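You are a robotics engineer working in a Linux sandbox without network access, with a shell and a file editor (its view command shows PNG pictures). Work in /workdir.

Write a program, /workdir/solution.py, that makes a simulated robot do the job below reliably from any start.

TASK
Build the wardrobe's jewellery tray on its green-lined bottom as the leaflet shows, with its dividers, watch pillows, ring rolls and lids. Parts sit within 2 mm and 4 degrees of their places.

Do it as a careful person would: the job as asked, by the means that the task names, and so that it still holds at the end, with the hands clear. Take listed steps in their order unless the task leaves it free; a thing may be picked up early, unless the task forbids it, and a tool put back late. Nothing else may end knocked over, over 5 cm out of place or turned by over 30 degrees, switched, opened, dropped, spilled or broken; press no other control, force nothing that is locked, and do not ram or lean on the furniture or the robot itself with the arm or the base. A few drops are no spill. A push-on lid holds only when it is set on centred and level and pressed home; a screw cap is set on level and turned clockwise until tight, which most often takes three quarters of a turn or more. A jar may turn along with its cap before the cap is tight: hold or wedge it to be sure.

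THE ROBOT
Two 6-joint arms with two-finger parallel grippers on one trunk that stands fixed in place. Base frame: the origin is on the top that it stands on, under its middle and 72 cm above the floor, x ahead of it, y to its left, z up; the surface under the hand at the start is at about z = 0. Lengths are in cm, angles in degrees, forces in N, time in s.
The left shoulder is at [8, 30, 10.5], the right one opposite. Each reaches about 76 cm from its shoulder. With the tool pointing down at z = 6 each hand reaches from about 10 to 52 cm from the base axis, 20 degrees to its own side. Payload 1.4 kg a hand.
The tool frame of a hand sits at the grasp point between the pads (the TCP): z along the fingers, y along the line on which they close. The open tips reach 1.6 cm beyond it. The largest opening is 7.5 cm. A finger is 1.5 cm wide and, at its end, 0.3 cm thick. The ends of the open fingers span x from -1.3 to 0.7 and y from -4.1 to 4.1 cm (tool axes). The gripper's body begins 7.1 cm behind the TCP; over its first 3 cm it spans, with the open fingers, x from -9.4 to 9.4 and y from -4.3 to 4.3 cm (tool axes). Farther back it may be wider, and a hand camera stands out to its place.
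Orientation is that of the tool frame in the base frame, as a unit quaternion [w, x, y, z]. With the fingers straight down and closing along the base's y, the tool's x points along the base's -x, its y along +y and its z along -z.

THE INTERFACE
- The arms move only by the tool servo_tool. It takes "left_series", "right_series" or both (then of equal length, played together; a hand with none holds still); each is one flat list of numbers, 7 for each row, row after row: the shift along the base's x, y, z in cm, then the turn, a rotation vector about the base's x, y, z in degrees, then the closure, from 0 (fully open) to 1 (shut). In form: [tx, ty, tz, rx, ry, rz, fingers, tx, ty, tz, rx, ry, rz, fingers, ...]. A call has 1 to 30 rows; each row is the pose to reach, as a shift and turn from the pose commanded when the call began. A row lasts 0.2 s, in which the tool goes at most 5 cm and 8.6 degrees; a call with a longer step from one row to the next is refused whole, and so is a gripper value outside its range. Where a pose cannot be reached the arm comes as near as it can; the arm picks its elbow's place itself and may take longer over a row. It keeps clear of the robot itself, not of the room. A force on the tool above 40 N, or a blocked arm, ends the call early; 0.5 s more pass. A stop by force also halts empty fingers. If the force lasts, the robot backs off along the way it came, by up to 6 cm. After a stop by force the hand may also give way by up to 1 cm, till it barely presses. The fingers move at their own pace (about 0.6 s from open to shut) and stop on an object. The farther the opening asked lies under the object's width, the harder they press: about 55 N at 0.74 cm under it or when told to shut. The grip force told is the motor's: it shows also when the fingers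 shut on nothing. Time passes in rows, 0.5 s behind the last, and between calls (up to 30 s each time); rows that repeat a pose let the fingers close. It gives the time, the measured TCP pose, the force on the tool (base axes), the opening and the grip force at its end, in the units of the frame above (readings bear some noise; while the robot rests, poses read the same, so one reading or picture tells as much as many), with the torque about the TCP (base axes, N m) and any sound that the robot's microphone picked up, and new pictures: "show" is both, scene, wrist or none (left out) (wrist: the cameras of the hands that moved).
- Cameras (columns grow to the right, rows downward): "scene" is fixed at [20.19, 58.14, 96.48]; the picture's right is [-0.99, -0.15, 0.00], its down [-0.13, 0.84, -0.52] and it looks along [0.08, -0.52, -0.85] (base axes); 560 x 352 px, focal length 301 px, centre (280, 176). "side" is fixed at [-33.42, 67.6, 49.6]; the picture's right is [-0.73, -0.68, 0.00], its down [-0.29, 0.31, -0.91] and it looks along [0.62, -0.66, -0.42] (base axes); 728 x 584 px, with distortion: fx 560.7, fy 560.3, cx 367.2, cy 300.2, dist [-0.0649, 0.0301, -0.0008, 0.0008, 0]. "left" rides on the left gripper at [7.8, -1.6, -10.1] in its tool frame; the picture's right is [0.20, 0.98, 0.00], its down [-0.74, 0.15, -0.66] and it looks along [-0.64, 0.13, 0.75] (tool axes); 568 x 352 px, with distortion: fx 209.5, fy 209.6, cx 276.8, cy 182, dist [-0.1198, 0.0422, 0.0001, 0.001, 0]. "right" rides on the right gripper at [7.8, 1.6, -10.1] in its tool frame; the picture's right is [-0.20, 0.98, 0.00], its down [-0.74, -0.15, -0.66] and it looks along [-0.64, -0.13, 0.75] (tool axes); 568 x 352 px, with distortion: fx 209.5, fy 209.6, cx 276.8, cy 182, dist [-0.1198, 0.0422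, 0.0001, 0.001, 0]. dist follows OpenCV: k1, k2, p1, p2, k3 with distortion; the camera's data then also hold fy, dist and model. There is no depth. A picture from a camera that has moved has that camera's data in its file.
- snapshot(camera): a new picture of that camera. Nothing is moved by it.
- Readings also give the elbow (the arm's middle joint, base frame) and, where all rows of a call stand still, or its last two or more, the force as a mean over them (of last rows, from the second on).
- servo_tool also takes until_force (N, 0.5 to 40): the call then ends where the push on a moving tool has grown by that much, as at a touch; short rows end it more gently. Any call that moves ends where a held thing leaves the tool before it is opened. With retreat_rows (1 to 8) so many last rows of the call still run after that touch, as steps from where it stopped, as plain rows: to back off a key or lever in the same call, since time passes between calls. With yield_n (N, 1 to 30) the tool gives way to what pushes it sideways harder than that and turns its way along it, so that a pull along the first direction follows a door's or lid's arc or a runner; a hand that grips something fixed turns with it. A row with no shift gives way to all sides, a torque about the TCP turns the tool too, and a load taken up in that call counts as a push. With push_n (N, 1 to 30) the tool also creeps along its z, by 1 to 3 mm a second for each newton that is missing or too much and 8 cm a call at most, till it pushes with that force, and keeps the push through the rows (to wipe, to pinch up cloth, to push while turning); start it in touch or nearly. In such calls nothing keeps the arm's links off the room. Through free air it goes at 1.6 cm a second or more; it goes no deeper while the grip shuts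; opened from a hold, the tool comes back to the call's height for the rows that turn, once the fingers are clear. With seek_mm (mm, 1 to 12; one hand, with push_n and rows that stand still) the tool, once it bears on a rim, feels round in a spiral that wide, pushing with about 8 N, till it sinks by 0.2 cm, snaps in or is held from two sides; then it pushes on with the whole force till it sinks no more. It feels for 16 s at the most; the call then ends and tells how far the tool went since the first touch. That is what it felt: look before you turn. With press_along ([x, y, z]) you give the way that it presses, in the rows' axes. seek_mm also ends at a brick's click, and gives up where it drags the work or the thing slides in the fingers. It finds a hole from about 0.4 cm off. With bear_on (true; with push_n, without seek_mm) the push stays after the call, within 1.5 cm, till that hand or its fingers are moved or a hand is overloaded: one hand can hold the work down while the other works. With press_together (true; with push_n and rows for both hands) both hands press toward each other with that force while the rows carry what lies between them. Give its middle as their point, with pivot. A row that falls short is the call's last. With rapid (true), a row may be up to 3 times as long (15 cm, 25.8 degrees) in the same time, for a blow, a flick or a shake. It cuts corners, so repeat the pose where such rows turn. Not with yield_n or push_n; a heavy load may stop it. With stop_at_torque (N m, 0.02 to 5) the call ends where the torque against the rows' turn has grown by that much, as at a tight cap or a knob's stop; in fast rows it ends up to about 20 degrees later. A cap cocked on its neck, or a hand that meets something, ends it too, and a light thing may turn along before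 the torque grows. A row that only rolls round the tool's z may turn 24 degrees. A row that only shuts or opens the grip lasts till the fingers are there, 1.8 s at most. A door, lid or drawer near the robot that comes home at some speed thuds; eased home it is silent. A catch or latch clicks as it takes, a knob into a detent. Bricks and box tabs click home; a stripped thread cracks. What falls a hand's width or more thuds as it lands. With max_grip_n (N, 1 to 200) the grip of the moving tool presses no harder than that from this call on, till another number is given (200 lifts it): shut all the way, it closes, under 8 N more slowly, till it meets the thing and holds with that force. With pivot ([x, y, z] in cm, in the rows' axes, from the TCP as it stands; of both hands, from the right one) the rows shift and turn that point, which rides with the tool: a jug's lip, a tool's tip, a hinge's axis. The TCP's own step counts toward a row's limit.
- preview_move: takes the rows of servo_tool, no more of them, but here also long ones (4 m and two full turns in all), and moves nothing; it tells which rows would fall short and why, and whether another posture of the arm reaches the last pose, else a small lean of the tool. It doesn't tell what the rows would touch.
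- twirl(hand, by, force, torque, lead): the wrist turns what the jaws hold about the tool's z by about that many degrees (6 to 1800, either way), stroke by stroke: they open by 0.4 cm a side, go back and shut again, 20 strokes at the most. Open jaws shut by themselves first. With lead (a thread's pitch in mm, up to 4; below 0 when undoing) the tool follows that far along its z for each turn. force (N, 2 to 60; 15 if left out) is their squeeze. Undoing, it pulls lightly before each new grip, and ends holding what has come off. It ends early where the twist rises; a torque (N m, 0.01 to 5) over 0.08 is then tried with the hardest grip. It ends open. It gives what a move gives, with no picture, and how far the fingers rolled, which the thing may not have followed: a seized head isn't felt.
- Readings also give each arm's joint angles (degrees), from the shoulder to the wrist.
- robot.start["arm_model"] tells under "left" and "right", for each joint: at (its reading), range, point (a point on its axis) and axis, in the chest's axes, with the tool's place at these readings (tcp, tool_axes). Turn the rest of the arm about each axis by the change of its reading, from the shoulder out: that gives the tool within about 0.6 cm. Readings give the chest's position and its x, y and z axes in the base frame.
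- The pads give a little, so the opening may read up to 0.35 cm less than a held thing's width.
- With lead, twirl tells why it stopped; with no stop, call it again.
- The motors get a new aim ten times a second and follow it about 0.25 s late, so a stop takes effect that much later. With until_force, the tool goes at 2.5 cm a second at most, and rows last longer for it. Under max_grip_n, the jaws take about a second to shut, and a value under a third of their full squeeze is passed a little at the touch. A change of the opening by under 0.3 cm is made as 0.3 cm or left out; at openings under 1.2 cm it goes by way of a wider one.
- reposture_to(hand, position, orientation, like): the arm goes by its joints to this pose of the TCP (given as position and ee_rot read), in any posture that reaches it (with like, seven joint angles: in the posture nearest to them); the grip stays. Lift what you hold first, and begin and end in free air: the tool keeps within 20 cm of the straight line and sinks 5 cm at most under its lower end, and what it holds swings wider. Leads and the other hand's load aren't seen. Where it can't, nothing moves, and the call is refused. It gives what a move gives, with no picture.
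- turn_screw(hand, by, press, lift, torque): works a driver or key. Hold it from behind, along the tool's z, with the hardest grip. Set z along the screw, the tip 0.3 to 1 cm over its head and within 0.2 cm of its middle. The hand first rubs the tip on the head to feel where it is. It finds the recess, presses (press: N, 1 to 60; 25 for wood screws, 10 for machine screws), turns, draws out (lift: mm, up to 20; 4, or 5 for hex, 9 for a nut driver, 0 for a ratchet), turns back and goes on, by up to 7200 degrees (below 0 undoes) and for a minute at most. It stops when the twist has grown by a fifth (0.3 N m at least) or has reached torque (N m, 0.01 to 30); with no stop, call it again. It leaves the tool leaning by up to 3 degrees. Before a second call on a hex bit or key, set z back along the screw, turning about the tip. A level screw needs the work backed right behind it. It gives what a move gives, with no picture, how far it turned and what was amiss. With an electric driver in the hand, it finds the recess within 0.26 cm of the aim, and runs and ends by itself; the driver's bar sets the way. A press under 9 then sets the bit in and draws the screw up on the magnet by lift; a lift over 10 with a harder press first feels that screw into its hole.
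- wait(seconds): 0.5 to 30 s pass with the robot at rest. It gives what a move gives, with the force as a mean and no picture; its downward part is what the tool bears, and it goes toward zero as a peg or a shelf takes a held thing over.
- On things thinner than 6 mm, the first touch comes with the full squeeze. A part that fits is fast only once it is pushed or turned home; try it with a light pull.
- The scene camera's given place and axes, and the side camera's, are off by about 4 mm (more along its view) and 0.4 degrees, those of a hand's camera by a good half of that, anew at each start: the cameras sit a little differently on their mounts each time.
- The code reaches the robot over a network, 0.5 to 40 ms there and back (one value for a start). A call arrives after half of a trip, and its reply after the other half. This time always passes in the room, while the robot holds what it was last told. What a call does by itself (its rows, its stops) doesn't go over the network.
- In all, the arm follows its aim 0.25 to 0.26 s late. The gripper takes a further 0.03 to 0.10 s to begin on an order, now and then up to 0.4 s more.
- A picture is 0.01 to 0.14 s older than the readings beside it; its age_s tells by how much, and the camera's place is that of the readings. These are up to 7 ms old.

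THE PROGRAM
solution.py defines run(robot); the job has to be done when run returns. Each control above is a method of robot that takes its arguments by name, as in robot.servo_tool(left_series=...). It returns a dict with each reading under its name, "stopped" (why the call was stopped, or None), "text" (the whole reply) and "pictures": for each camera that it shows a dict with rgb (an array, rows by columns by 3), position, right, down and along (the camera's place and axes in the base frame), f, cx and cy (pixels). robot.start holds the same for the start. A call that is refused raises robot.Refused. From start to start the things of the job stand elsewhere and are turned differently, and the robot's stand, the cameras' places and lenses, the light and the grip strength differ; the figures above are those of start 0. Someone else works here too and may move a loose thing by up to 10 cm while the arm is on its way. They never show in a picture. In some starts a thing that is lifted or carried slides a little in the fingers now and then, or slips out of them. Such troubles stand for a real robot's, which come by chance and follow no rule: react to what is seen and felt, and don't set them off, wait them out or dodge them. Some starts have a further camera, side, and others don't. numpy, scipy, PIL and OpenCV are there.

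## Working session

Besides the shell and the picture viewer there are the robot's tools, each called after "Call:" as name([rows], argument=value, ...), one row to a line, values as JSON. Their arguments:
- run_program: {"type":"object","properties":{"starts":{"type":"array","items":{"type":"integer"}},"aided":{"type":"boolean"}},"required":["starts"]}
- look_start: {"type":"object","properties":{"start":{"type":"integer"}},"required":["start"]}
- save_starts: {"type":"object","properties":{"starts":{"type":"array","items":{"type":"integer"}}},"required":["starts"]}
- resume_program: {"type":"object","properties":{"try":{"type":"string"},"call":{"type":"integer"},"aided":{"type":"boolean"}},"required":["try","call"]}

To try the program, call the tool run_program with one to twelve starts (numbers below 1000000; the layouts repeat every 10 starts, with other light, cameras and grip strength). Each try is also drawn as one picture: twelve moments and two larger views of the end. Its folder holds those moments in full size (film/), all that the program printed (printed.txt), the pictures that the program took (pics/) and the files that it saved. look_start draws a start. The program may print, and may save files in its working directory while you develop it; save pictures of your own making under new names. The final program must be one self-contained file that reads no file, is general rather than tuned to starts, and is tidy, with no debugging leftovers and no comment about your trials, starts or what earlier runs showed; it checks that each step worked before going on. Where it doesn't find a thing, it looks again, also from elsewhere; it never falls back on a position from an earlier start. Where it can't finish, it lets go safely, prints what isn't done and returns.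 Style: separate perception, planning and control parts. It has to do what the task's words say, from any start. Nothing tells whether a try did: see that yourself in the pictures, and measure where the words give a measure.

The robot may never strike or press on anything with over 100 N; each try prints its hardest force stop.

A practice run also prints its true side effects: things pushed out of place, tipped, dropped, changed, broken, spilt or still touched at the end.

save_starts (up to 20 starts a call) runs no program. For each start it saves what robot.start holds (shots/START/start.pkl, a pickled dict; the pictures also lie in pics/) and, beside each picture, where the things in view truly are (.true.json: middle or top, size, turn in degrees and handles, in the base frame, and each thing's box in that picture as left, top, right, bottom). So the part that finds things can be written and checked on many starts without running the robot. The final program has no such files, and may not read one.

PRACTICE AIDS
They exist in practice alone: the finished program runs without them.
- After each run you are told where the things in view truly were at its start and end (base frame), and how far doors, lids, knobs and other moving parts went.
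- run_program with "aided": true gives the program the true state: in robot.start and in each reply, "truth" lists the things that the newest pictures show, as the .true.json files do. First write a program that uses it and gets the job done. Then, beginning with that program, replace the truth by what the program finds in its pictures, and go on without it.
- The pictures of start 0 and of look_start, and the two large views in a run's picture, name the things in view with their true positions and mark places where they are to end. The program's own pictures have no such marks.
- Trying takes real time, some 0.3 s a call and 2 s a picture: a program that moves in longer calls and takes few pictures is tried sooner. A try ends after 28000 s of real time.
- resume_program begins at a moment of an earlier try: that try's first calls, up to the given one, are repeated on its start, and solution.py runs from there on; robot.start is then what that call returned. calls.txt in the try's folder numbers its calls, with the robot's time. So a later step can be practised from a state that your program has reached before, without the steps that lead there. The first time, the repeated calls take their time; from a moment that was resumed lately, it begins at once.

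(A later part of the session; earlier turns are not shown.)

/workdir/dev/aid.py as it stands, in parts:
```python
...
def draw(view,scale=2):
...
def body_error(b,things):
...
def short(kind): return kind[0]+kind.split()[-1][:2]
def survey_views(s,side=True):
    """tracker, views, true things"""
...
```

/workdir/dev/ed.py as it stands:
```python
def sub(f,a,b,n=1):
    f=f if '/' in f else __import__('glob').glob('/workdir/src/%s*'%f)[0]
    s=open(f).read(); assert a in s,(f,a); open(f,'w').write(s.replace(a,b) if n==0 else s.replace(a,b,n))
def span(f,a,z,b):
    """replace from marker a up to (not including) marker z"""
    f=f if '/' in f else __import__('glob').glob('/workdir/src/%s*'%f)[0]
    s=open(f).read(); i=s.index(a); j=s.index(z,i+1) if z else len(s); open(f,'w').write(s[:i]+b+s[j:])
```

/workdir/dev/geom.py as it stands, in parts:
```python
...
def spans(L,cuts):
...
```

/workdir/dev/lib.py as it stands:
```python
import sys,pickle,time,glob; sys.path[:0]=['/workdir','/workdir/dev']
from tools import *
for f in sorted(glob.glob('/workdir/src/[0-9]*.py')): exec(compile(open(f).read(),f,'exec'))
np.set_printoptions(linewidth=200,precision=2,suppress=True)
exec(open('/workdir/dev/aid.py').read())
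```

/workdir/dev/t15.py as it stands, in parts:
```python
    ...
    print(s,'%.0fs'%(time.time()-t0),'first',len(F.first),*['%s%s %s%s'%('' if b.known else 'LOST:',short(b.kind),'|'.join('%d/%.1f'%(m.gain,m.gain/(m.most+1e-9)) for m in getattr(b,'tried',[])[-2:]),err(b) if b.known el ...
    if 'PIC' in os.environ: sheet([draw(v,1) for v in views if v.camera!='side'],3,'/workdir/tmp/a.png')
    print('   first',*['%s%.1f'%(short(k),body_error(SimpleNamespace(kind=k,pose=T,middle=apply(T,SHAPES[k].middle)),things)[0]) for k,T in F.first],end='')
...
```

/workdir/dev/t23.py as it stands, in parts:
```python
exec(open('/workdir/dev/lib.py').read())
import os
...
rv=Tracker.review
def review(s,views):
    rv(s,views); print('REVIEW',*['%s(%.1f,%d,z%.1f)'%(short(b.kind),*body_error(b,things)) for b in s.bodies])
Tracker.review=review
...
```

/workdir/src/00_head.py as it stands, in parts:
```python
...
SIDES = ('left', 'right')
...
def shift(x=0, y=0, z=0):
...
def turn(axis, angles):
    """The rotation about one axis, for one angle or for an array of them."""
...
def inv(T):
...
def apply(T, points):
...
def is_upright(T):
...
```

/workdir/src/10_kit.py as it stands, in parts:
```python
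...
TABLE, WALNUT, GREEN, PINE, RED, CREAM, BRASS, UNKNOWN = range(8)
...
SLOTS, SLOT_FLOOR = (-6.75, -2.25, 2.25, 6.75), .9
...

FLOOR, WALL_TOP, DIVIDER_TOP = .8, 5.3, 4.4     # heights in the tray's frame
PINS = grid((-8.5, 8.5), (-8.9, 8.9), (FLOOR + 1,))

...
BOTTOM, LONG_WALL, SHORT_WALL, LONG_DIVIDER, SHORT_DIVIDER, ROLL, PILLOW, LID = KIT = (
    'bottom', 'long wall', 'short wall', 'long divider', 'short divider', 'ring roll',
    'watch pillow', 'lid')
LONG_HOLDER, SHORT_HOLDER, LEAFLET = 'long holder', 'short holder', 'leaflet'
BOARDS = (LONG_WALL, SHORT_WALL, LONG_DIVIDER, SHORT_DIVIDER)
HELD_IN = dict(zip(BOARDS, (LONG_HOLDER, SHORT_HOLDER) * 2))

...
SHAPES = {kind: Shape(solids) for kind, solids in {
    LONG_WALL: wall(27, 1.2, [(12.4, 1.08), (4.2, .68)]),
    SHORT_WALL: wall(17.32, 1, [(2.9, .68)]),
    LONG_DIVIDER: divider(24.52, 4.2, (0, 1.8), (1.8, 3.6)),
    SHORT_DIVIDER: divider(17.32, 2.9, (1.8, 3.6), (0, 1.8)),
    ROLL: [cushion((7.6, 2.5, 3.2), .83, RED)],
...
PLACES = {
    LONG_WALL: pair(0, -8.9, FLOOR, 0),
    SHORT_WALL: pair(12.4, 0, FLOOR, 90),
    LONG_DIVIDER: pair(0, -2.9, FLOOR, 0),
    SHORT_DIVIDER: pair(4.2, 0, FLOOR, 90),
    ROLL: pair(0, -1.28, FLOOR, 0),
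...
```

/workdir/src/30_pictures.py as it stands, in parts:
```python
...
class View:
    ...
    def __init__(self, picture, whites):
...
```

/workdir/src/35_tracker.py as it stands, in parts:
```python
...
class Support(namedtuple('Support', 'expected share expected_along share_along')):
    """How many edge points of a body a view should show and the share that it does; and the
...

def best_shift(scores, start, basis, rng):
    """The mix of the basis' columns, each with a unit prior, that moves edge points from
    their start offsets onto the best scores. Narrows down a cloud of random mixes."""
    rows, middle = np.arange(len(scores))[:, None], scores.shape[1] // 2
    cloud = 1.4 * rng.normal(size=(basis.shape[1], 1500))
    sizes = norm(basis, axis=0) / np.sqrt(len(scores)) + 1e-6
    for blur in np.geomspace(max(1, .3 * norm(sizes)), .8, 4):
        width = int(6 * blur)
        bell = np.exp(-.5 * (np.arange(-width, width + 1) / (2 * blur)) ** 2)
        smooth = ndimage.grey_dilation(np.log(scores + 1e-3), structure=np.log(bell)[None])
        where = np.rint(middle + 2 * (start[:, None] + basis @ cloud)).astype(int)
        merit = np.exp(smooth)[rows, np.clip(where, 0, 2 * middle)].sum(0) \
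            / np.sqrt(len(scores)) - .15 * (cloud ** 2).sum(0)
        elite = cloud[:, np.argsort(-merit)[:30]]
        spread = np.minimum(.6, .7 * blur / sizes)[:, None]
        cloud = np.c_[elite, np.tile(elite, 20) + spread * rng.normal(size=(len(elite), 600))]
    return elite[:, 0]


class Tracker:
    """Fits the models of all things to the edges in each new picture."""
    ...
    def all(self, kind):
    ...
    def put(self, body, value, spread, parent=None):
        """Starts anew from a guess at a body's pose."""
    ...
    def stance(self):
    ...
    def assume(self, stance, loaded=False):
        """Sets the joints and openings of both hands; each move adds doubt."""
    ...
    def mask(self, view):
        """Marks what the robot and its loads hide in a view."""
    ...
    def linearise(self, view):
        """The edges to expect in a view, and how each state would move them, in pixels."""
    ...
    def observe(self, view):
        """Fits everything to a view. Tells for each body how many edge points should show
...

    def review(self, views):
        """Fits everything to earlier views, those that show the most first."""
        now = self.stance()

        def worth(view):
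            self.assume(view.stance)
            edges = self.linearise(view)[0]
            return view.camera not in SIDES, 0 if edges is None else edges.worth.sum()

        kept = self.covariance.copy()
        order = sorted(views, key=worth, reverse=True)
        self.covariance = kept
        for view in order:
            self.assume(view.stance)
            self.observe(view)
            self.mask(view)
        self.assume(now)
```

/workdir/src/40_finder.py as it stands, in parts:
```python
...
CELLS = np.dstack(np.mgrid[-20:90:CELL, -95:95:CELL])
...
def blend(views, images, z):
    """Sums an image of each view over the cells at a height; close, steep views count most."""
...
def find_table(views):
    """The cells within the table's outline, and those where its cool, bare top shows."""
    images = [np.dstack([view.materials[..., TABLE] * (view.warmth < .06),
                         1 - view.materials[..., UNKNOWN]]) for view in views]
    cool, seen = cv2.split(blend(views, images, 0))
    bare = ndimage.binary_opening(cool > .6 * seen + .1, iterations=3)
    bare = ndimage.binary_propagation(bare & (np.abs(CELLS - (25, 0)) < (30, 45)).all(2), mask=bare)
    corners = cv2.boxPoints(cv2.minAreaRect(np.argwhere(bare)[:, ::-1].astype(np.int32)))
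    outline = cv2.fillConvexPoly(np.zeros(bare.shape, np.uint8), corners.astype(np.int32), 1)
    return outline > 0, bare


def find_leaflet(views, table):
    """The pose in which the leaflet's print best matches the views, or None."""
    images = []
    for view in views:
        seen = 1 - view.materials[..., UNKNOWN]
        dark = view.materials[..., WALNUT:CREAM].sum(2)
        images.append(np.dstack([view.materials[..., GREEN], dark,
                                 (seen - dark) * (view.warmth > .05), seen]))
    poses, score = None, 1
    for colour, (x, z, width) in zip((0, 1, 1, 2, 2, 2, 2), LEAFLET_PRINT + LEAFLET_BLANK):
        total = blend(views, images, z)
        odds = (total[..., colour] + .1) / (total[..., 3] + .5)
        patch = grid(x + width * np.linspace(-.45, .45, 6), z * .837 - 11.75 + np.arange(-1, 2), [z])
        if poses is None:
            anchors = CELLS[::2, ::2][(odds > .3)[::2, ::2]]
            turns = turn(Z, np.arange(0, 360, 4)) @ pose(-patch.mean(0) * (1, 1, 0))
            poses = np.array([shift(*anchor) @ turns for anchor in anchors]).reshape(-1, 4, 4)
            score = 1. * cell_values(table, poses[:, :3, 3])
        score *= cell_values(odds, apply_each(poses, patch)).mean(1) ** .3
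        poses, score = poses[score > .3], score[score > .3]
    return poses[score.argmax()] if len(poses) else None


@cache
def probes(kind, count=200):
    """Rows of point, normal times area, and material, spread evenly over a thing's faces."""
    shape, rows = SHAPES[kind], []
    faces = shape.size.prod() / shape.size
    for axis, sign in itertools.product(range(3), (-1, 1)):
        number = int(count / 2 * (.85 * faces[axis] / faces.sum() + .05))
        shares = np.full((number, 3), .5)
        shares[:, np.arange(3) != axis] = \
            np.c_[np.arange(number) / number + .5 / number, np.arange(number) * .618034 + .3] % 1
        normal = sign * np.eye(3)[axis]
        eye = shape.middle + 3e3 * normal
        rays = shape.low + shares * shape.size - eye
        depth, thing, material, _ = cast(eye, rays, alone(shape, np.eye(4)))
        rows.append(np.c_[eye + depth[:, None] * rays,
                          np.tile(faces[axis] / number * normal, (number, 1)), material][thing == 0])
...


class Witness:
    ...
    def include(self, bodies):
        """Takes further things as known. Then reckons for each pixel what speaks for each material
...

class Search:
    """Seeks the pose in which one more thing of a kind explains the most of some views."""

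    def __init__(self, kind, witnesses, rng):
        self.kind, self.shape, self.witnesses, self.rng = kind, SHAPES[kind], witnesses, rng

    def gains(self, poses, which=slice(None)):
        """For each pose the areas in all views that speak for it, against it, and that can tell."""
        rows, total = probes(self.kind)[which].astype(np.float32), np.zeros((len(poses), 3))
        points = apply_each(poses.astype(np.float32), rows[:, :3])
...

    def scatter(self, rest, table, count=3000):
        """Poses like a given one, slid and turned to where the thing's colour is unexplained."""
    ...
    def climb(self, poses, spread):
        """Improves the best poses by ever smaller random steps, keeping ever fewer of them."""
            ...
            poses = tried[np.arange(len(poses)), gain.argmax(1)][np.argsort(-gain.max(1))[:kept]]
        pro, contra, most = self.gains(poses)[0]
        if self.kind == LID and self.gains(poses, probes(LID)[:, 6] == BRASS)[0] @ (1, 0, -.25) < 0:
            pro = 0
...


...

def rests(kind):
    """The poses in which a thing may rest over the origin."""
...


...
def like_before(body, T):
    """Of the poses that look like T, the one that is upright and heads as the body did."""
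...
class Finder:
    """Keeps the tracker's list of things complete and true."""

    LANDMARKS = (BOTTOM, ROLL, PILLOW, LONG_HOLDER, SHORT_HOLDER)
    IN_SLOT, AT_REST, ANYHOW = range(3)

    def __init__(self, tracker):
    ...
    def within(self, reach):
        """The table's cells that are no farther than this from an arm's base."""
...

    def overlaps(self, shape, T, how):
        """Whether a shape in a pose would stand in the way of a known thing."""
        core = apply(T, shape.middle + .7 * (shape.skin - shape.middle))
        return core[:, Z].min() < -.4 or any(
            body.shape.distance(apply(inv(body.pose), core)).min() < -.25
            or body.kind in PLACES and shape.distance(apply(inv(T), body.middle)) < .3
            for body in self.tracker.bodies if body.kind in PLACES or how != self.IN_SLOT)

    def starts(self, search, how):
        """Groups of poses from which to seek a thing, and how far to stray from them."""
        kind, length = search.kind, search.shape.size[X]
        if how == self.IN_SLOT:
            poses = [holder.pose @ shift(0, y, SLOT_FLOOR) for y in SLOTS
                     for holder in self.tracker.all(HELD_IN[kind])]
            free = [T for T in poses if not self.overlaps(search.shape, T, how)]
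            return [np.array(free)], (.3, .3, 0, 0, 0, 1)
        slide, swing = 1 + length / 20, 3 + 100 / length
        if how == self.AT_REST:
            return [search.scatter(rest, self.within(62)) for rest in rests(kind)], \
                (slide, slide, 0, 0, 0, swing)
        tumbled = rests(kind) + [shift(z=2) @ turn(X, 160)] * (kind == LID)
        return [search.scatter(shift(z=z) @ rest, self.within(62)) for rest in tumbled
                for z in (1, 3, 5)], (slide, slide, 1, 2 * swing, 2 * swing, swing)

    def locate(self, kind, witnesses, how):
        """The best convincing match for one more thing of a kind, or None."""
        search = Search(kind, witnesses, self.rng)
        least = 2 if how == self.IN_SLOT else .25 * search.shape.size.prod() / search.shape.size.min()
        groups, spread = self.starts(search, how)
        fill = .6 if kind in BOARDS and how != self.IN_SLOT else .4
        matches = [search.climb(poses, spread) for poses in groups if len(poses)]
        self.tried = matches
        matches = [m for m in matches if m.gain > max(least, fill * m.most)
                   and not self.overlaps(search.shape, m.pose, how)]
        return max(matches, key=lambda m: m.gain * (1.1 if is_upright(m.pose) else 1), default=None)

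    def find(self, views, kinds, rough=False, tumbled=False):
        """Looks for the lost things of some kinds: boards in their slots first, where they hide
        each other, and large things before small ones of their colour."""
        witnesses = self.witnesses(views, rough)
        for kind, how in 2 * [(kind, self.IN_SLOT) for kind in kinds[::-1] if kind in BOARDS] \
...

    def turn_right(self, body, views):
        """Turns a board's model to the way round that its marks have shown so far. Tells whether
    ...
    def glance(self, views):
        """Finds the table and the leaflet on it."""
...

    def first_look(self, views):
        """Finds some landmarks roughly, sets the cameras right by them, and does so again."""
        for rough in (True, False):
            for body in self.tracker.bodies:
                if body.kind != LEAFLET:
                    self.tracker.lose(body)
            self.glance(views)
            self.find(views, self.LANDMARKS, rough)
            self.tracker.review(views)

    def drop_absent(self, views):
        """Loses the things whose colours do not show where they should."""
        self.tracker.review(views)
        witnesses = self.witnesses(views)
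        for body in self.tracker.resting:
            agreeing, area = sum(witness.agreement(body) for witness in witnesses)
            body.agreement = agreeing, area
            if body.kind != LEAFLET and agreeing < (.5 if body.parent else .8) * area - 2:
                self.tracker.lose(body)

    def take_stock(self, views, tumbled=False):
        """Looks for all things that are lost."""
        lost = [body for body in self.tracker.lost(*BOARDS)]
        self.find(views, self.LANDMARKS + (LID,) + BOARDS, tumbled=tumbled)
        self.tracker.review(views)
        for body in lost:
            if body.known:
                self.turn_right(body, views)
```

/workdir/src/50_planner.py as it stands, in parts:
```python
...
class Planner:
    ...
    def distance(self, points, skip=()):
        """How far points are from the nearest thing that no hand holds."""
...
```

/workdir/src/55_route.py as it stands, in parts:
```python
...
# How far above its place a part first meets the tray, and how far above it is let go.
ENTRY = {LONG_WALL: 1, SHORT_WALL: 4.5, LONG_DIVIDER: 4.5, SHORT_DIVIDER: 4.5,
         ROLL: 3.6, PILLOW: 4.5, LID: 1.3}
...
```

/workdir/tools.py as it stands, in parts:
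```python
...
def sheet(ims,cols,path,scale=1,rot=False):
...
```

```bash
cd /workdir; cp -r src tmp/src_ctx5; cat > tmp/e1.py <<'E'
exec(open('dev/ed.py').read())
# model: floor height
sub('10','FLOOR, WALL_TOP, DIVIDER_TOP = .8, 5.3, 4.4     # heights in the tray\'s frame','FLOOR, WALL_TOP, DIVIDER_TOP = .9, 5.4, 4.5     # heights in the tray\'s frame')
sub('10','(FLOOR + 1,))','(FLOOR + .9,))')
sub('55','ENTRY = {LONG_WALL: 1,','ENTRY = {LONG_WALL: .9,')
# review tells the support
span('35','    def review(self, views):',None,'''    def review(self, views):
        """Fits everything to earlier views, those that show the most first. Tells for each body
        how all of them together support it."""
        now, kept = self.stance(), self.covariance.copy()

        def worth(view):
            self.assume(view.stance)
            edges = self.linearise(view)[0]
            return view.camera not in SIDES, 0 if edges is None else edges.worth.sum()

        order, supports = sorted(views, key=worth, reverse=True), []
        self.covariance = kept
        for view in order:
            self.assume(view.stance)
            supports.append(self.observe(view))
            self.mask(view)
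        self.assume(now)
        return {body: pooled([support[body] for support in supports]) for body in self.bodies}
''')
sub('35','def best_shift(','''def pooled(supports):
    counts, shares = np.array(supports).reshape(-1, 2, 2).T
    return Support(*np.c_[counts.sum(1), (counts * shares).sum(1) / (counts.sum(1) + 1e-9)].ravel())


def best_shift(''')
sub('40','''    def __init__(self, kind, witnesses, rng):
        self.kind, self.shape, self.witnesses, self.rng = kind, SHAPES[kind], witnesses, rng
''','''    def __init__(self, kind, witnesses, rng, top_only=False):
        self.kind, self.shape, self.witnesses, self.rng = kind, SHAPES[kind], witnesses, rng
        self.probes = probes(kind, 600 if top_only else 200).astype(np.float32)
        if top_only:
            self.probes = self.probes[self.probes[:, Z] > self.shape.high[Z] - 1]
''')
sub('40','probes(self.kind)[which].astype(np.float32),','self.probes[which],')
sub('40','probes(LID)[:, 6]','self.probes[:, 6]')
sub('40','def probes(kind, count=200):','def probes(kind, count):')
sub('40','search = Search(kind, witnesses, self.rng)','search = Search(kind, witnesses, self.rng, top_only=how == self.IN_SLOT)')
E
python tmp/e1.py; python - <<'E'
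exec(open('/workdir/dev/ed.py').read())
sub('/workdir/dev/t23.py',"rv(s,views); print('REVIEW',*['%s(%.1f,%d,z%.1f)'%(short(b.kind),*body_error(b,things)) for b in s.bodies])","r=rv(s,views); print('REVIEW',*['%s(%.1f,%d,z%.1f|%d/%.2f,%d/%.2f)'%(short(b.kind),*body_error(b,things),*r[b]) for b in s.bodies]); return r")
E
export OMP_NUM_THREADS=1 OPENBLAS_NUM_THREADS=1; (python dev/t23.py 54 56 > tmp/o1 2>&1 &  python dev/t23.py 55 57 > tmp/o2 2>&1; wait); grep -v "rro \|wpi \|lli \|bbo " tmp/o1 tmp/o2 | cut -d: -f2-
```

```text
   lho 1 -- 446/0.38(61.6,80,z-0.1)
   sho 1 OK 559/0.64(0.4,0,z-0.1)
REVIEW rro(0.5,0,z0.0|188/0.98,42/0.99) wpi(0.5,0,z-0.0|160/0.88,69/0.85) wpi(58.8,25,z-0.0|177/0.20,69/0.15) sho(0.6,0,z-0.0|1067/0.49,633/0.45) lle(29.0,53,z0.0|0/0.00,0/0.00)
   lho 1 -- 271/0.27(61.7,89,z-0.1)
   sho 1 OK 586/0.78(0.6,0,z-0.1)
REVIEW rro(0.5,0,z-0.0|216/0.97,64/0.99) rro(0.5,0,z0.0|192/0.99,41/0.99) wpi(0.5,1,z0.0|159/0.79,70/0.71) wpi(0.6,0,z-0.0|123/0.76,41/0.62) bbo(0.6,0,z-0.1|1898/0.90,757/0.93) sho(0.5,0,z-0.0|1059/0.56,629/0.53) lle(1.2,2,z0.0|0/0.00,0/0.00)
   sdi 0 OK 16/0.91(0.5,2,z0.0)
   sdi 0 OK 13/0.91(0.6,0,z0.0)
   ldi 0 --
   swa 0 OK 47/0.70(0.5,179,z-0.0)
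   swa 0 OK 30/0.63(0.5,0,z-0.0)
   lwa 0 --
   ldi 0 --
   lwa 0 --
   lho 1 OK 424/0.72(0.9,9,z-0.1)
   lwa 1 OK 154/0.86(0.2,0,z-1.0) 25/0.11(2.1,0,z-2.6)
   lwa 1 -- 71/0.56(0.3,179,z-1.0) -51/-0.25(1.4,178,z-2.6)
   ldi 1 OK 28/0.79(1.3,2,z-0.9) 19/0.74(3.4,45,z-2.4)
   ldi 1 -- 13/0.69(2.2,12,z-0.9) 15/0.59(3.4,20,z-2.4)
REVIEW lwa(0.6,0,z-0.9|299/0.57,29/0.53) swa(0.5,179,z-0.0|438/0.82,55/0.73) swa(0.6,0,z-0.0|277/0.83,35/0.92) ldi(1.1,0,z-0.9|161/0.62,26/0.37) sdi(0.5,0,z0.0|128/0.84,33/0.86) sdi(0.5,0,z0.0|127/0.92,20/0.92) rro(0.5,0,z-0.0|211/0.97,62/0.99) rro(0.4,0,z0.0|193/0.98,41/0.99) wpi(0.5,0,z0.0|161/0.78,71/0.69) wpi(0.6,1,z0.0|120/0.81,42/0.71) lli(0.6,0,z0.0|281/0.91,110/0.92) lli(0.5,0,z0.0|209/0.86,64/0.87) bbo(0.5,0,z-0.1|1909/0.90,754/0.93) lho(0.5,1,z-0.1|432/0.41,302/0.38) sho(0.4,0,z-0.0|695/0.76,420/0.71) lle(1.2,2,z0.0|0/0.00,0/0.00)
   lho 1 OK 502/0.74(0.6,1,z-0.1)
   sho 1 OK 490/0.68(0.2,1,z-0.1)
REVIEW rro(0.4,0,z-0.0|215/0.98,78/0.99) rro(0.5,0,z0.0|119/0.97,34/0.98) wpi(0.7,1,z-0.0|154/0.86,70/0.85) wpi(0.8,78,z0.0|87/0.35,39/0.40) bbo(0.6,0,z-0.0|2329/0.94,896/0.96) lho(0.7,1,z-0.0|610/0.57,305/0.54) sho(0.5,0,z-0.0|841/0.48,424/0.54) lle(0.7,2,z0.0|0/0.00,0/0.00)
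   lho 1 OK 480/0.71(0.6,0,z-0.1)
   sho 1 OK 460/0.67(0.1,1,z-0.1)
REVIEW rro(0.4,0,z-0.0|215/0.98,77/0.99) rro(0.4,0,z0.0|120/0.98,32/0.98) wpi(0.7,0,z-0.0|157/0.87,77/0.84) wpi(0.8,1,z-0.0|97/0.83,33/0.84) bbo(0.6,0,z0.0|2360/0.94,915/0.96) lho(0.7,1,z-0.0|683/0.53,359/0.49) sho(0.5,0,z-0.1|828/0.47,425/0.54) lle(1.3,2,z0.0|0/0.00,0/0.00)
   sdi 0 OK 9/0.93(0.3,0,z-0.0)
   sdi 0 OK 9/0.93(0.6,0,z0.0)
   ldi 0 OK 13/0.95(0.7,1,z0.0)
   ldi 0 OK 11/0.87(0.5,0,z0.0)
   swa 0 OK 63/0.95(0.2,179,z-0.1)
   swa 0 OK 57/0.94(0.3,0,z-0.1)
   lwa 0 OK 84/0.94(0.5,1,z-0.0)
   lwa 0 -- -88/-1.31(6.5,170,z2.5)
   lwa 0 -- -104/-1.51(6.0,1,z-0.1)
   lwa 1 OK 79/0.49(0.4,0,z1.6) 161/0.87(0.6,0,z0.0)
REVIEW lwa(0.6,0,z-0.0|386/0.90,24/0.80) lwa(0.6,179,z0.0|237/0.88,21/0.98) swa(0.4,179,z-0.0|414/0.91,45/0.76) swa(0.4,0,z-0.1|326/0.94,35/0.96) ldi(0.7,0,z-0.0|210/0.88,29/0.86) ldi(0.6,0,z-0.0|154/0.83,27/0.68) sdi(0.4,0,z-0.0|64/0.85,12/0.67) sdi(0.4,0,z-0.0|132/0.81,20/0.71) rro(0.4,0,z-0.0|214/0.98,76/0.99) rro(0.4,0,z-0.0|117/0.98,32/0.99) wpi(0.6,0,z-0.0|145/0.86,77/0.84) wpi(0.7,0,z-0.0|97/0.82,34/0.85) lli(0.5,0,z0.0|347/0.88,152/0.81) lli(0.4,0,z0.0|249/0.90,98/0.91) bbo(0.6,0,z-0.0|2346/0.94,903/0.96) lho(0.6,1,z-0.0|392/0.78,188/0.76) sho(0.5,0,z-0.1|483/0.76,256/0.73) lle(1.3,2,z0.0|0/0.00,0/0.00)
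   lho 1 OK 565/0.47(64.3,26,z-0.1)
   sho 1 OK 426/0.87(64.2,15,z-0.1)
REVIEW rro(0.5,0,z-0.0|144/0.94,52/0.98) rro(0.5,0,z0.0|139/0.91,44/0.98) wpi(0.5,0,z-0.0|197/0.78,92/0.82) wpi(0.5,0,z0.0|101/0.87,25/0.86) bbo(0.5,0,z-0.0|2452/0.95,849/0.95) lho(65.0,28,z-0.1|1206/0.15,585/0.21) sho(64.2,29,z-0.1|508/0.58,310/0.66) lle(1.6,0,z0.0|0/0.00,0/0.00)
   lho 1 -- 314/0.27(63.7,29,z-0.1)
   sho 1 OK 652/0.83(0.5,1,z-0.1)
REVIEW rro(0.4,0,z-0.0|151/0.96,52/0.98) rro(0.5,0,z0.0|134/0.95,44/0.98) wpi(0.5,0,z-0.0|201/0.80,91/0.82) wpi(0.7,0,z0.0|103/0.87,28/0.87) bbo(0.5,0,z-0.0|2455/0.96,852/0.96) sho(0.4,0,z-0.0|1096/0.47,704/0.46) lle(1.6,4,z0.0|0/0.00,0/0.00)
   sdi 0 OK 18/0.91(0.5,0,z0.0)
   sdi 0 OK 12/0.89(0.4,0,z0.0)
   ldi 0 --
   swa 0 OK 64/0.92(0.4,179,z-0.0)
   swa 0 OK 33/0.88(0.5,0,z-0.0)
   lwa 0 --
   ldi 0 --
   lwa 0 --
   lho 1 OK 603/0.80(0.5,7,z-0.1)
   lwa 1 OK 223/0.91(0.5,179,z-0.0) 30/0.09(1.2,179,z-1.7)
   lwa 1 -- 111/0.76(0.4,179,z-1.0) -74/-0.31(0.8,177,z-2.6)
   ldi 1 OK 92/0.78(95.1,85,z-0.9) 172/0.77(94.6,86,z-2.4)
   ldi 1 OK 51/0.73(95.4,85,z-0.9) 75/0.67(95.0,85,z-2.4)
REVIEW lwa(0.4,0,z-0.0|374/0.96,30/0.89) swa(0.4,179,z-0.1|420/0.87,60/0.79) swa(0.4,0,z-0.0|374/0.90,53/0.91) ldi(94.4,86,z-2.4|332/0.29,37/0.01) ldi(94.7,87,z-2.4|339/0.29,56/0.10) sdi(0.5,0,z0.0|238/0.74,49/0.76) sdi(0.4,0,z0.0|246/0.81,42/0.79) rro(0.4,0,z-0.0|151/0.96,54/0.98) rro(0.4,0,z0.0|134/0.95,45/0.98) wpi(0.4,0,z-0.0|201/0.80,92/0.82) wpi(0.6,0,z0.0|105/0.86,28/0.80) lli(0.4,0,z0.0|255/0.87,125/0.84) lli(0.4,0,z0.0|202/0.89,77/0.86) bbo(0.4,0,z-0.0|2409/0.95,830/0.95) lho(0.5,0,z-0.0|754/0.57,460/0.54) sho(0.4,0,z-0.0|591/0.75,357/0.74) lle(1.6,4,z0.0|0/0.00,0/0.00)
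   lho 1 OK 726/0.76(0.2,4,z-0.1)
   sho 1 OK 602/0.77(0.9,4,z-0.1)
REVIEW rro(0.3,0,z-0.3|168/0.70,60/0.67) rro(0.4,0,z-0.0|139/0.94,46/0.95) wpi(0.0,1,z-0.0|207/0.72,101/0.69) wpi(0.1,0,z-0.0|88/0.84,25/0.79) bbo(0.1,0,z-0.1|2230/0.88,676/0.95) lho(0.2,0,z-0.0|1164/0.40,637/0.36) sho(0.3,0,z-0.0|1016/0.44,663/0.41) lle(0.4,0,z0.0|0/0.00,0/0.00)
   lho 1 OK 714/0.75(0.2,2,z-0.1)
   sho 1 OK 560/0.75(0.1,3,z-0.1)
REVIEW rro(0.1,0,z-0.0|170/0.95,54/0.97) rro(0.3,0,z-0.0|128/0.96,45/0.97) wpi(0.1,2,z-0.0|203/0.73,99/0.69) wpi(0.2,0,z-0.0|99/0.84,27/0.81) bbo(0.2,0,z-0.0|2229/0.87,682/0.94) lho(0.2,0,z-0.0|1131/0.41,627/0.36) sho(0.3,0,z-0.0|986/0.46,638/0.44) lle(0.4,0,z0.0|0/0.00,0/0.00)
   sdi 0 OK 27/0.90(0.5,0,z0.0)
   sdi 0 OK 7/0.93(0.3,0,z0.0)
   ldi 0 OK 64/0.93(0.4,0,z0.0)
   ldi 0 OK 14/0.92(0.6,1,z0.0)
   swa 0 OK 61/0.90(0.2,179,z-0.0)
   swa 0 OK 43/0.75(0.3,0,z-0.0)
   lwa 0 OK 119/0.87(0.4,178,z-0.0)
   lwa 0 -- -261/-2.13(2.6,175,z-0.0)
   lwa 0 -- -325/-2.60(4.4,178,z-0.0)
   lwa 1 OK 145/0.75(0.1,179,z-0.0) -135/-0.38(1.3,2,z-1.7)
REVIEW lwa(0.2,0,z-0.0|687/0.92,67/0.85) lwa(0.2,179,z-0.1|433/0.89,33/0.56) swa(0.2,179,z-0.0|386/0.78,52/0.70) swa(0.2,0,z-0.0|318/0.78,51/0.82) ldi(0.3,0,z-0.0|222/0.86,50/0.83) ldi(0.3,0,z0.0|194/0.82,44/0.85) sdi(0.2,0,z-0.0|220/0.90,41/0.91) sdi(0.2,0,z0.0|166/0.91,38/0.85) rro(0.2,0,z-0.0|170/0.98,54/0.98) rro(0.2,0,z-0.0|127/0.97,45/0.97) wpi(0.3,1,z-0.0|193/0.75,92/0.72) wpi(0.3,0,z0.0|87/0.86,28/0.79) lli(0.3,0,z0.0|284/0.77,118/0.76) lli(0.2,0,z0.0|282/0.85,101/0.82) bbo(0.3,0,z-0.0|2193/0.88,669/0.94) lho(0.3,0,z-0.0|602/0.59,357/0.52) sho(0.3,0,z0.0|567/0.67,355/0.64) lle(0.4,0,z0.0|0/0.00,0/0.00)
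```

```bash
cd /workdir; cat > dev/t24.py <<'E'
exec(open('/workdir/dev/lib.py').read())
ims=[]
for s in map(int,sys.argv[1:]):
    tr,views,things=survey_views(s)
    F=Finder(tr); F.glance(views); F.find(views,(BOTTOM,ROLL,PILLOW),True); tr.review(views); F.glance(views)
    t=blend(views,[np.dstack([v.rgb,np.ones(v.rgb.shape[:2])]) for v in views],0); im=(t[...,:3]/(t[...,3:]+1e-6)).astype(np.uint8)
    im[F.table&~ndimage.binary_erosion(F.table)]=(255,0,0); im[F.bare_table&~ndimage.binary_erosion(F.bare_table)]=(0,255,255)
    ims.append(im[::-1,::-1])
sheet(ims,3,'/workdir/tmp/a.png',1.5)
E
python dev/t24.py 50 51 52 53 54 55 56 57 58 59 45 44
```

```text
(no output)
```

View /workdir/tmp/a.png

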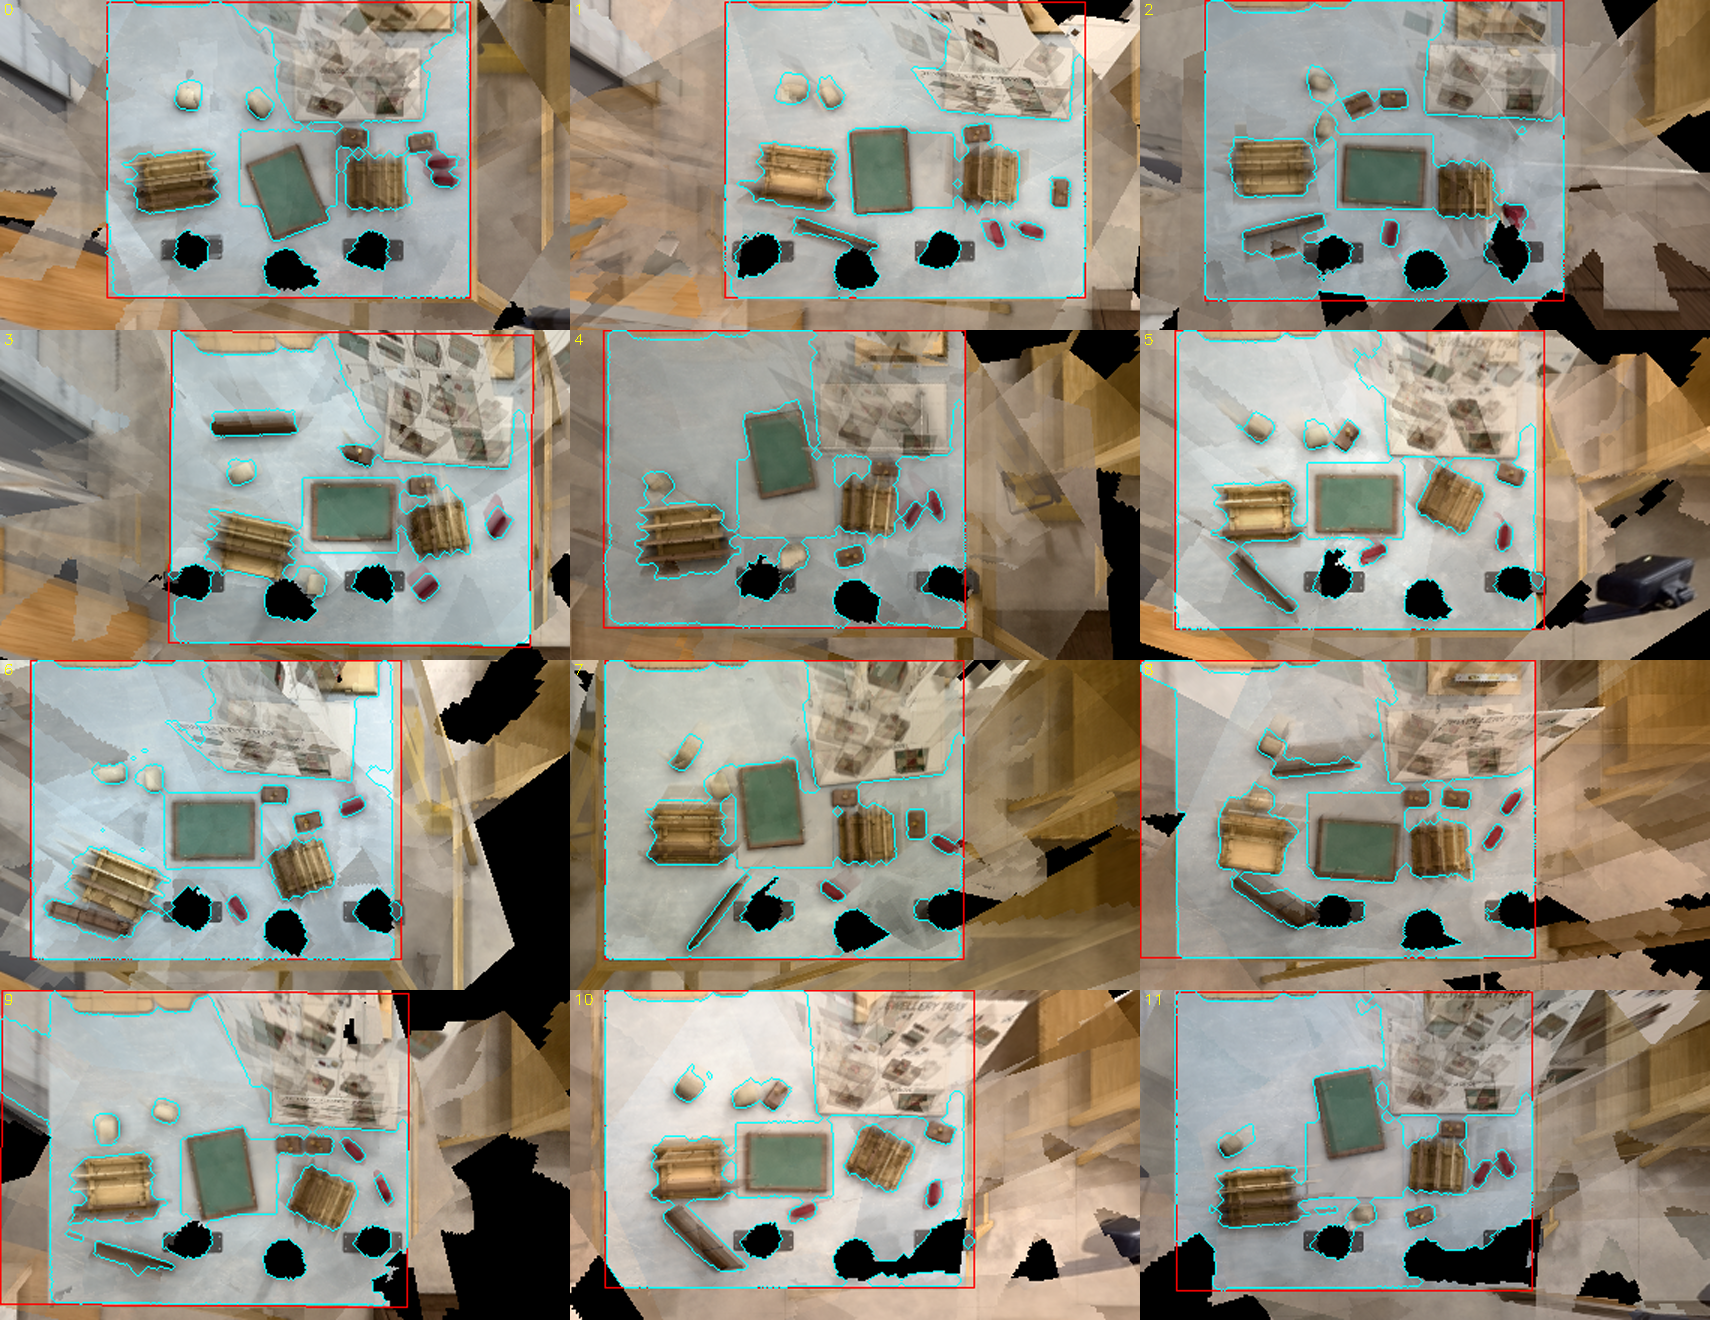

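```bash
cd /workdir; cat > tmp/e2.py <<'E'
exec(open('dev/ed.py').read())
span('40',"    corners = cv2.boxPoints(","def find_leaflet",'''    spans = []
    for counts in (bare.sum(1), (bare & (CELLS[..., X] < 50)).sum(0)):
        wide = counts > .4 * counts.max()
        spans.append((wide.cumsum() > 2) & (wide[::-1].cumsum()[::-1] > 2))
    return np.outer(*spans), bare & np.outer(*spans)


''')
span('40','''        pro, contra, most = self.gains(poses)[0]''','def rests(kind)','''        return poses[0]

    def match(self, T):
        pro, contra, most = self.gains(T[None])[0]
        if self.kind == LID and self.gains(T[None], self.probes[:, 6] == BRASS)[0] @ (1, 0, -.25) < 0:
            pro = 0
        return Match(pro - contra, most, T)


# A pose, the area that it explains in all views, and the most that it could.
Match = namedtuple('Match', 'gain most pose')


''')
span('40','    def overlaps(self, shape, T, how):','    def turn_right(','''    def overlaps(self, shape, T, how):
        """Whether a shape in a pose would stand in the way of a known thing."""
        core = apply(T, shape.middle + .7 * (shape.skin - shape.middle))
        sole = core * (1, 1, 0) + (0, 0, max(0, apply(T, shape.skin)[:, Z].min()) + .3)
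        return core[:, Z].min() < -.4 or any(
            body.shape.distance(apply(inv(body.pose), np.vstack([core, sole]))).min() < -.25
            or body.kind in PLACES and shape.distance(apply(inv(T), body.middle)) < .3
            for body in self.tracker.bodies if body.kind in PLACES or how != IN_SLOT)

    def starts(self, search):
        """Groups of poses from which to seek a thing, and how far to stray from them."""
        kind, length = search.kind, search.shape.size[X]
        if search.how == IN_SLOT:
            poses = [holder.pose @ shift(0, y, SLOT_FLOOR) for y in SLOTS
                     for holder in self.tracker.all(HELD_IN[kind])]
            free = [T for T in poses if not self.overlaps(search.shape, T, IN_SLOT)]
            return [np.array(free)], (.3, .3, 0, 0, 0, 1)
        slide, swing = 1 + length / 20, 3 + 100 / length
        if search.how == AT_REST:
            return [search.scatter(rest, self.within(62)) for rest in rests(kind)], \\
                (slide, slide, 0, 0, 0, swing)
        tumbled = rests(kind) + [shift(z=2) @ turn(X, 160)] * (kind == LID)
        return [search.scatter(shift(z=z) @ rest, self.within(62)) for rest in tumbled
                for z in (1, 3, 5)], (slide, slide, 1, 2 * swing, 2 * swing, swing)

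    def locate(self, search):
        """The best match from each group of starts."""
        groups, spread = self.starts(search) if self.tracker.lost(search.kind) else ([], None)
        return [search.match(search.climb(poses, spread)) for poses in groups if len(poses)]

    def merit(self, search, match):
        """How much a match is to be preferred to others; nothing if it does not convince."""
        size = search.shape.size
        least = 2 if search.how == IN_SLOT else .25 * size.prod() / size.min()
        if match.gain < max(least, .4 * match.most) or self.overlaps(search.shape, match.pose, search.how):
            return 0
        return match.gain ** 2 / match.most * (1.1 if is_upright(match.pose) else 1) \\
            * (.7 if search.how == TUMBLED else 1)

    def find(self, views, kinds, hows, rough=False):
        """Looks for the lost things of some kinds. Takes the best match of all first, and seeks
        anew wherever that has explained what another match was drawn to."""
        witnesses = self.witnesses(views, rough) if self.tracker.lost(*kinds) else []
        searches = [Search(kind, how, witnesses, self.rng) for kind in kinds for how in hows]
        found = {search: self.locate(search) for search in searches}
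        while options := [(merit, search, match) for search in searches for match in found[search]
                          if (merit := self.merit(search, match))]:
            _, best, match = max(options, key=lambda option: option[0])
            body, doubt = self.tracker.lost(best.kind)[0], 1 if rough else .4
            uneven = .6 if best.how == TUMBLED else .2 if best.kind == BOTTOM else .03
            swing = 6 if best.kind in HOLDERS else doubt * (3 + 50 / body.shape.size[X])
            self.tracker.put(body, like_before(body, match.pose),
                             (doubt, doubt, uneven, 5 * uneven, 5 * uneven, swing))
            for witness in witnesses:
                witness.include([body])
            for search in searches:
                if search.kind == best.kind or search.how == IN_SLOT or any(
                        search.match(old.pose).gain < old.gain - .1 * old.most for old in found[search]):
                    found[search] = self.locate(search)

''')
sub('40','''    def __init__(self, kind, witnesses, rng, top_only=False):
        self.kind, self.shape, self.witnesses, self.rng = kind, SHAPES[kind], witnesses, rng
        self.probes = probes(kind, 600 if top_only else 200).astype(np.float32)
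        if top_only:
''','''    def __init__(self, kind, how, witnesses, rng):
        self.kind, self.how, self.witnesses, self.rng = kind, how, witnesses, rng
        self.shape = SHAPES[kind]
        self.probes = probes(kind, 600 if how == IN_SLOT else 200).astype(np.float32)
        if how == IN_SLOT:      # boards in a holder hide all but each other's tops
''')
sub('40','''    IN_SLOT, AT_REST, ANYHOW = range(3)
''','')
sub('40','''class Search:''','''IN_SLOT, AT_REST, TUMBLED = range(3)     # how a thing may lie


class Search:''')
sub('10',"LONG_HOLDER, SHORT_HOLDER, LEAFLET = 'long holder', 'short holder', 'leaflet'","LONG_HOLDER, SHORT_HOLDER = HOLDERS = 'long holder', 'short holder'\nLEAFLET = 'leaflet'")
sub('10',"(LONG_HOLDER, SHORT_HOLDER) * 2","HOLDERS * 2")
sub('40',"(BOTTOM, ROLL, PILLOW, LONG_HOLDER, SHORT_HOLDER)","(BOTTOM, ROLL, PILLOW, *HOLDERS)")
span('40','    def first_look(self, views):',None,'''    def first_look(self, views):
        """Finds some landmarks roughly, only to set the cameras right by them."""
        self.glance(views)
        self.find(views, self.LANDMARKS, [AT_REST], rough=True)
        self.tracker.review(views)
        for body in self.tracker.bodies:
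            self.tracker.lose(body)
        self.glance(views)

    def sift(self, views):
        """Fits everything to the views, and loses the things whose edges do not show."""
        for body, support in self.tracker.review(views).items():
            body.support = support
            least = .3 if body.kind in HOLDERS or body.place is not None else .6
            if not body.is_held and support.expected * (least - support.share) > 4:
                self.tracker.lose(body)

    def take_stock(self, views, hows):
        """Looks for all things that are lost, and once more for those that then fit badly."""
        unsure = self.tracker.lost(*BOARDS)
        for _ in range(3):
            if self.tracker.lost(*self.LANDMARKS):
                self.find(views, (BOTTOM, *HOLDERS), [AT_REST])
                self.find(views, (ROLL, PILLOW), hows)
                self.tracker.review(views)
            self.find(views, BOARDS, [IN_SLOT])
            self.find(views, (*BOARDS, LID), hows)
            count = len(self.tracker.bodies)
            self.sift(views)
            if len(self.tracker.bodies) == count:
                break
        for body in unsure:
            if body.known:
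                self.turn_right(body, views)
''')
E
python tmp/e2.py; cat > dev/t22.py <<'E'
exec(open('/workdir/dev/lib.py').read())
import os
lose=Tracker.lose
def lost(tr,b):
    if hasattr(b,'support'): print('     lose',short(b.kind),'(%.1f,%d,z%.1f)'%body_error(b,things),'%d/%.2f,%d/%.2f'%b.support)
    lose(tr,b)
Tracker.lose=lost
for s in map(int,sys.argv[1:]):
    tr,views,things=survey_views(s,'NOSIDE' not in os.environ); t0=time.time()
    F=Finder(tr); F.first_look(views); F.take_stock(views,[AT_REST])
    def err(b):
        e=body_error(b,things); return '' if e[0]<.9 and (e[1]<3 or not is_upright(b.pose) and e[1]>177) and abs(e[2])<.4 or e[0]==99 or b.kind==LEAFLET and e[0]<2 else '(%.1f,%d,z%.1f)'%e
    print(s,'side' in tr.cameras,'%.0fs'%(time.time()-t0),*['%s%s %s %s'%('' if b.known else 'LOST:',short(b.kind),'%d/%.2f,%d/%.2f'%b.support if b.known else '',err(b) if b.known else '') for b in tr.stock if 'ALL' in os.environ or not b.known or err(b) or b.kind in PLACES and b.support.share<.72],flush=True)
    if 'PIC' in os.environ: sheet([draw(v,1) for v in views if v.camera!='side'],3,'/workdir/tmp/a%d.png'%s)
E
export OMP_NUM_THREADS=1 OPENBLAS_NUM_THREADS=1; (python dev/t22.py 50 51 52 53 54 > tmp/o1 2>&1 &  python dev/t22.py 55 56 57 58 59 > tmp/o2 2>&1; wait); cat tmp/o1 tmp/o2
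```

```text
50 True 59s
51 True 60s lwa 681/0.82,75/0.28 (1.3,0,z-0.0) lle 0/0.00,0/0.00 (2.2,3,z0.0)
52 True 60s
53 True 59s
     lose ldi (1.8,11,z-0.0) 150/0.44,16/0.28
     lose wpi (1.1,2,z0.6) 119/0.54,50/0.55
54 True 75s wpi 112/0.77,42/0.70 (0.7,7,z-0.0) lle 0/0.00,0/0.00 (2.6,5,z0.0)
55 True 59s ldi 204/0.64,39/0.46  ldi 145/0.58,26/0.48 
56 True 54s
57 True 56s
58 True 63s sdi 189/0.72,40/0.86  sdi 159/0.71,29/0.75 
59 True 63s
```

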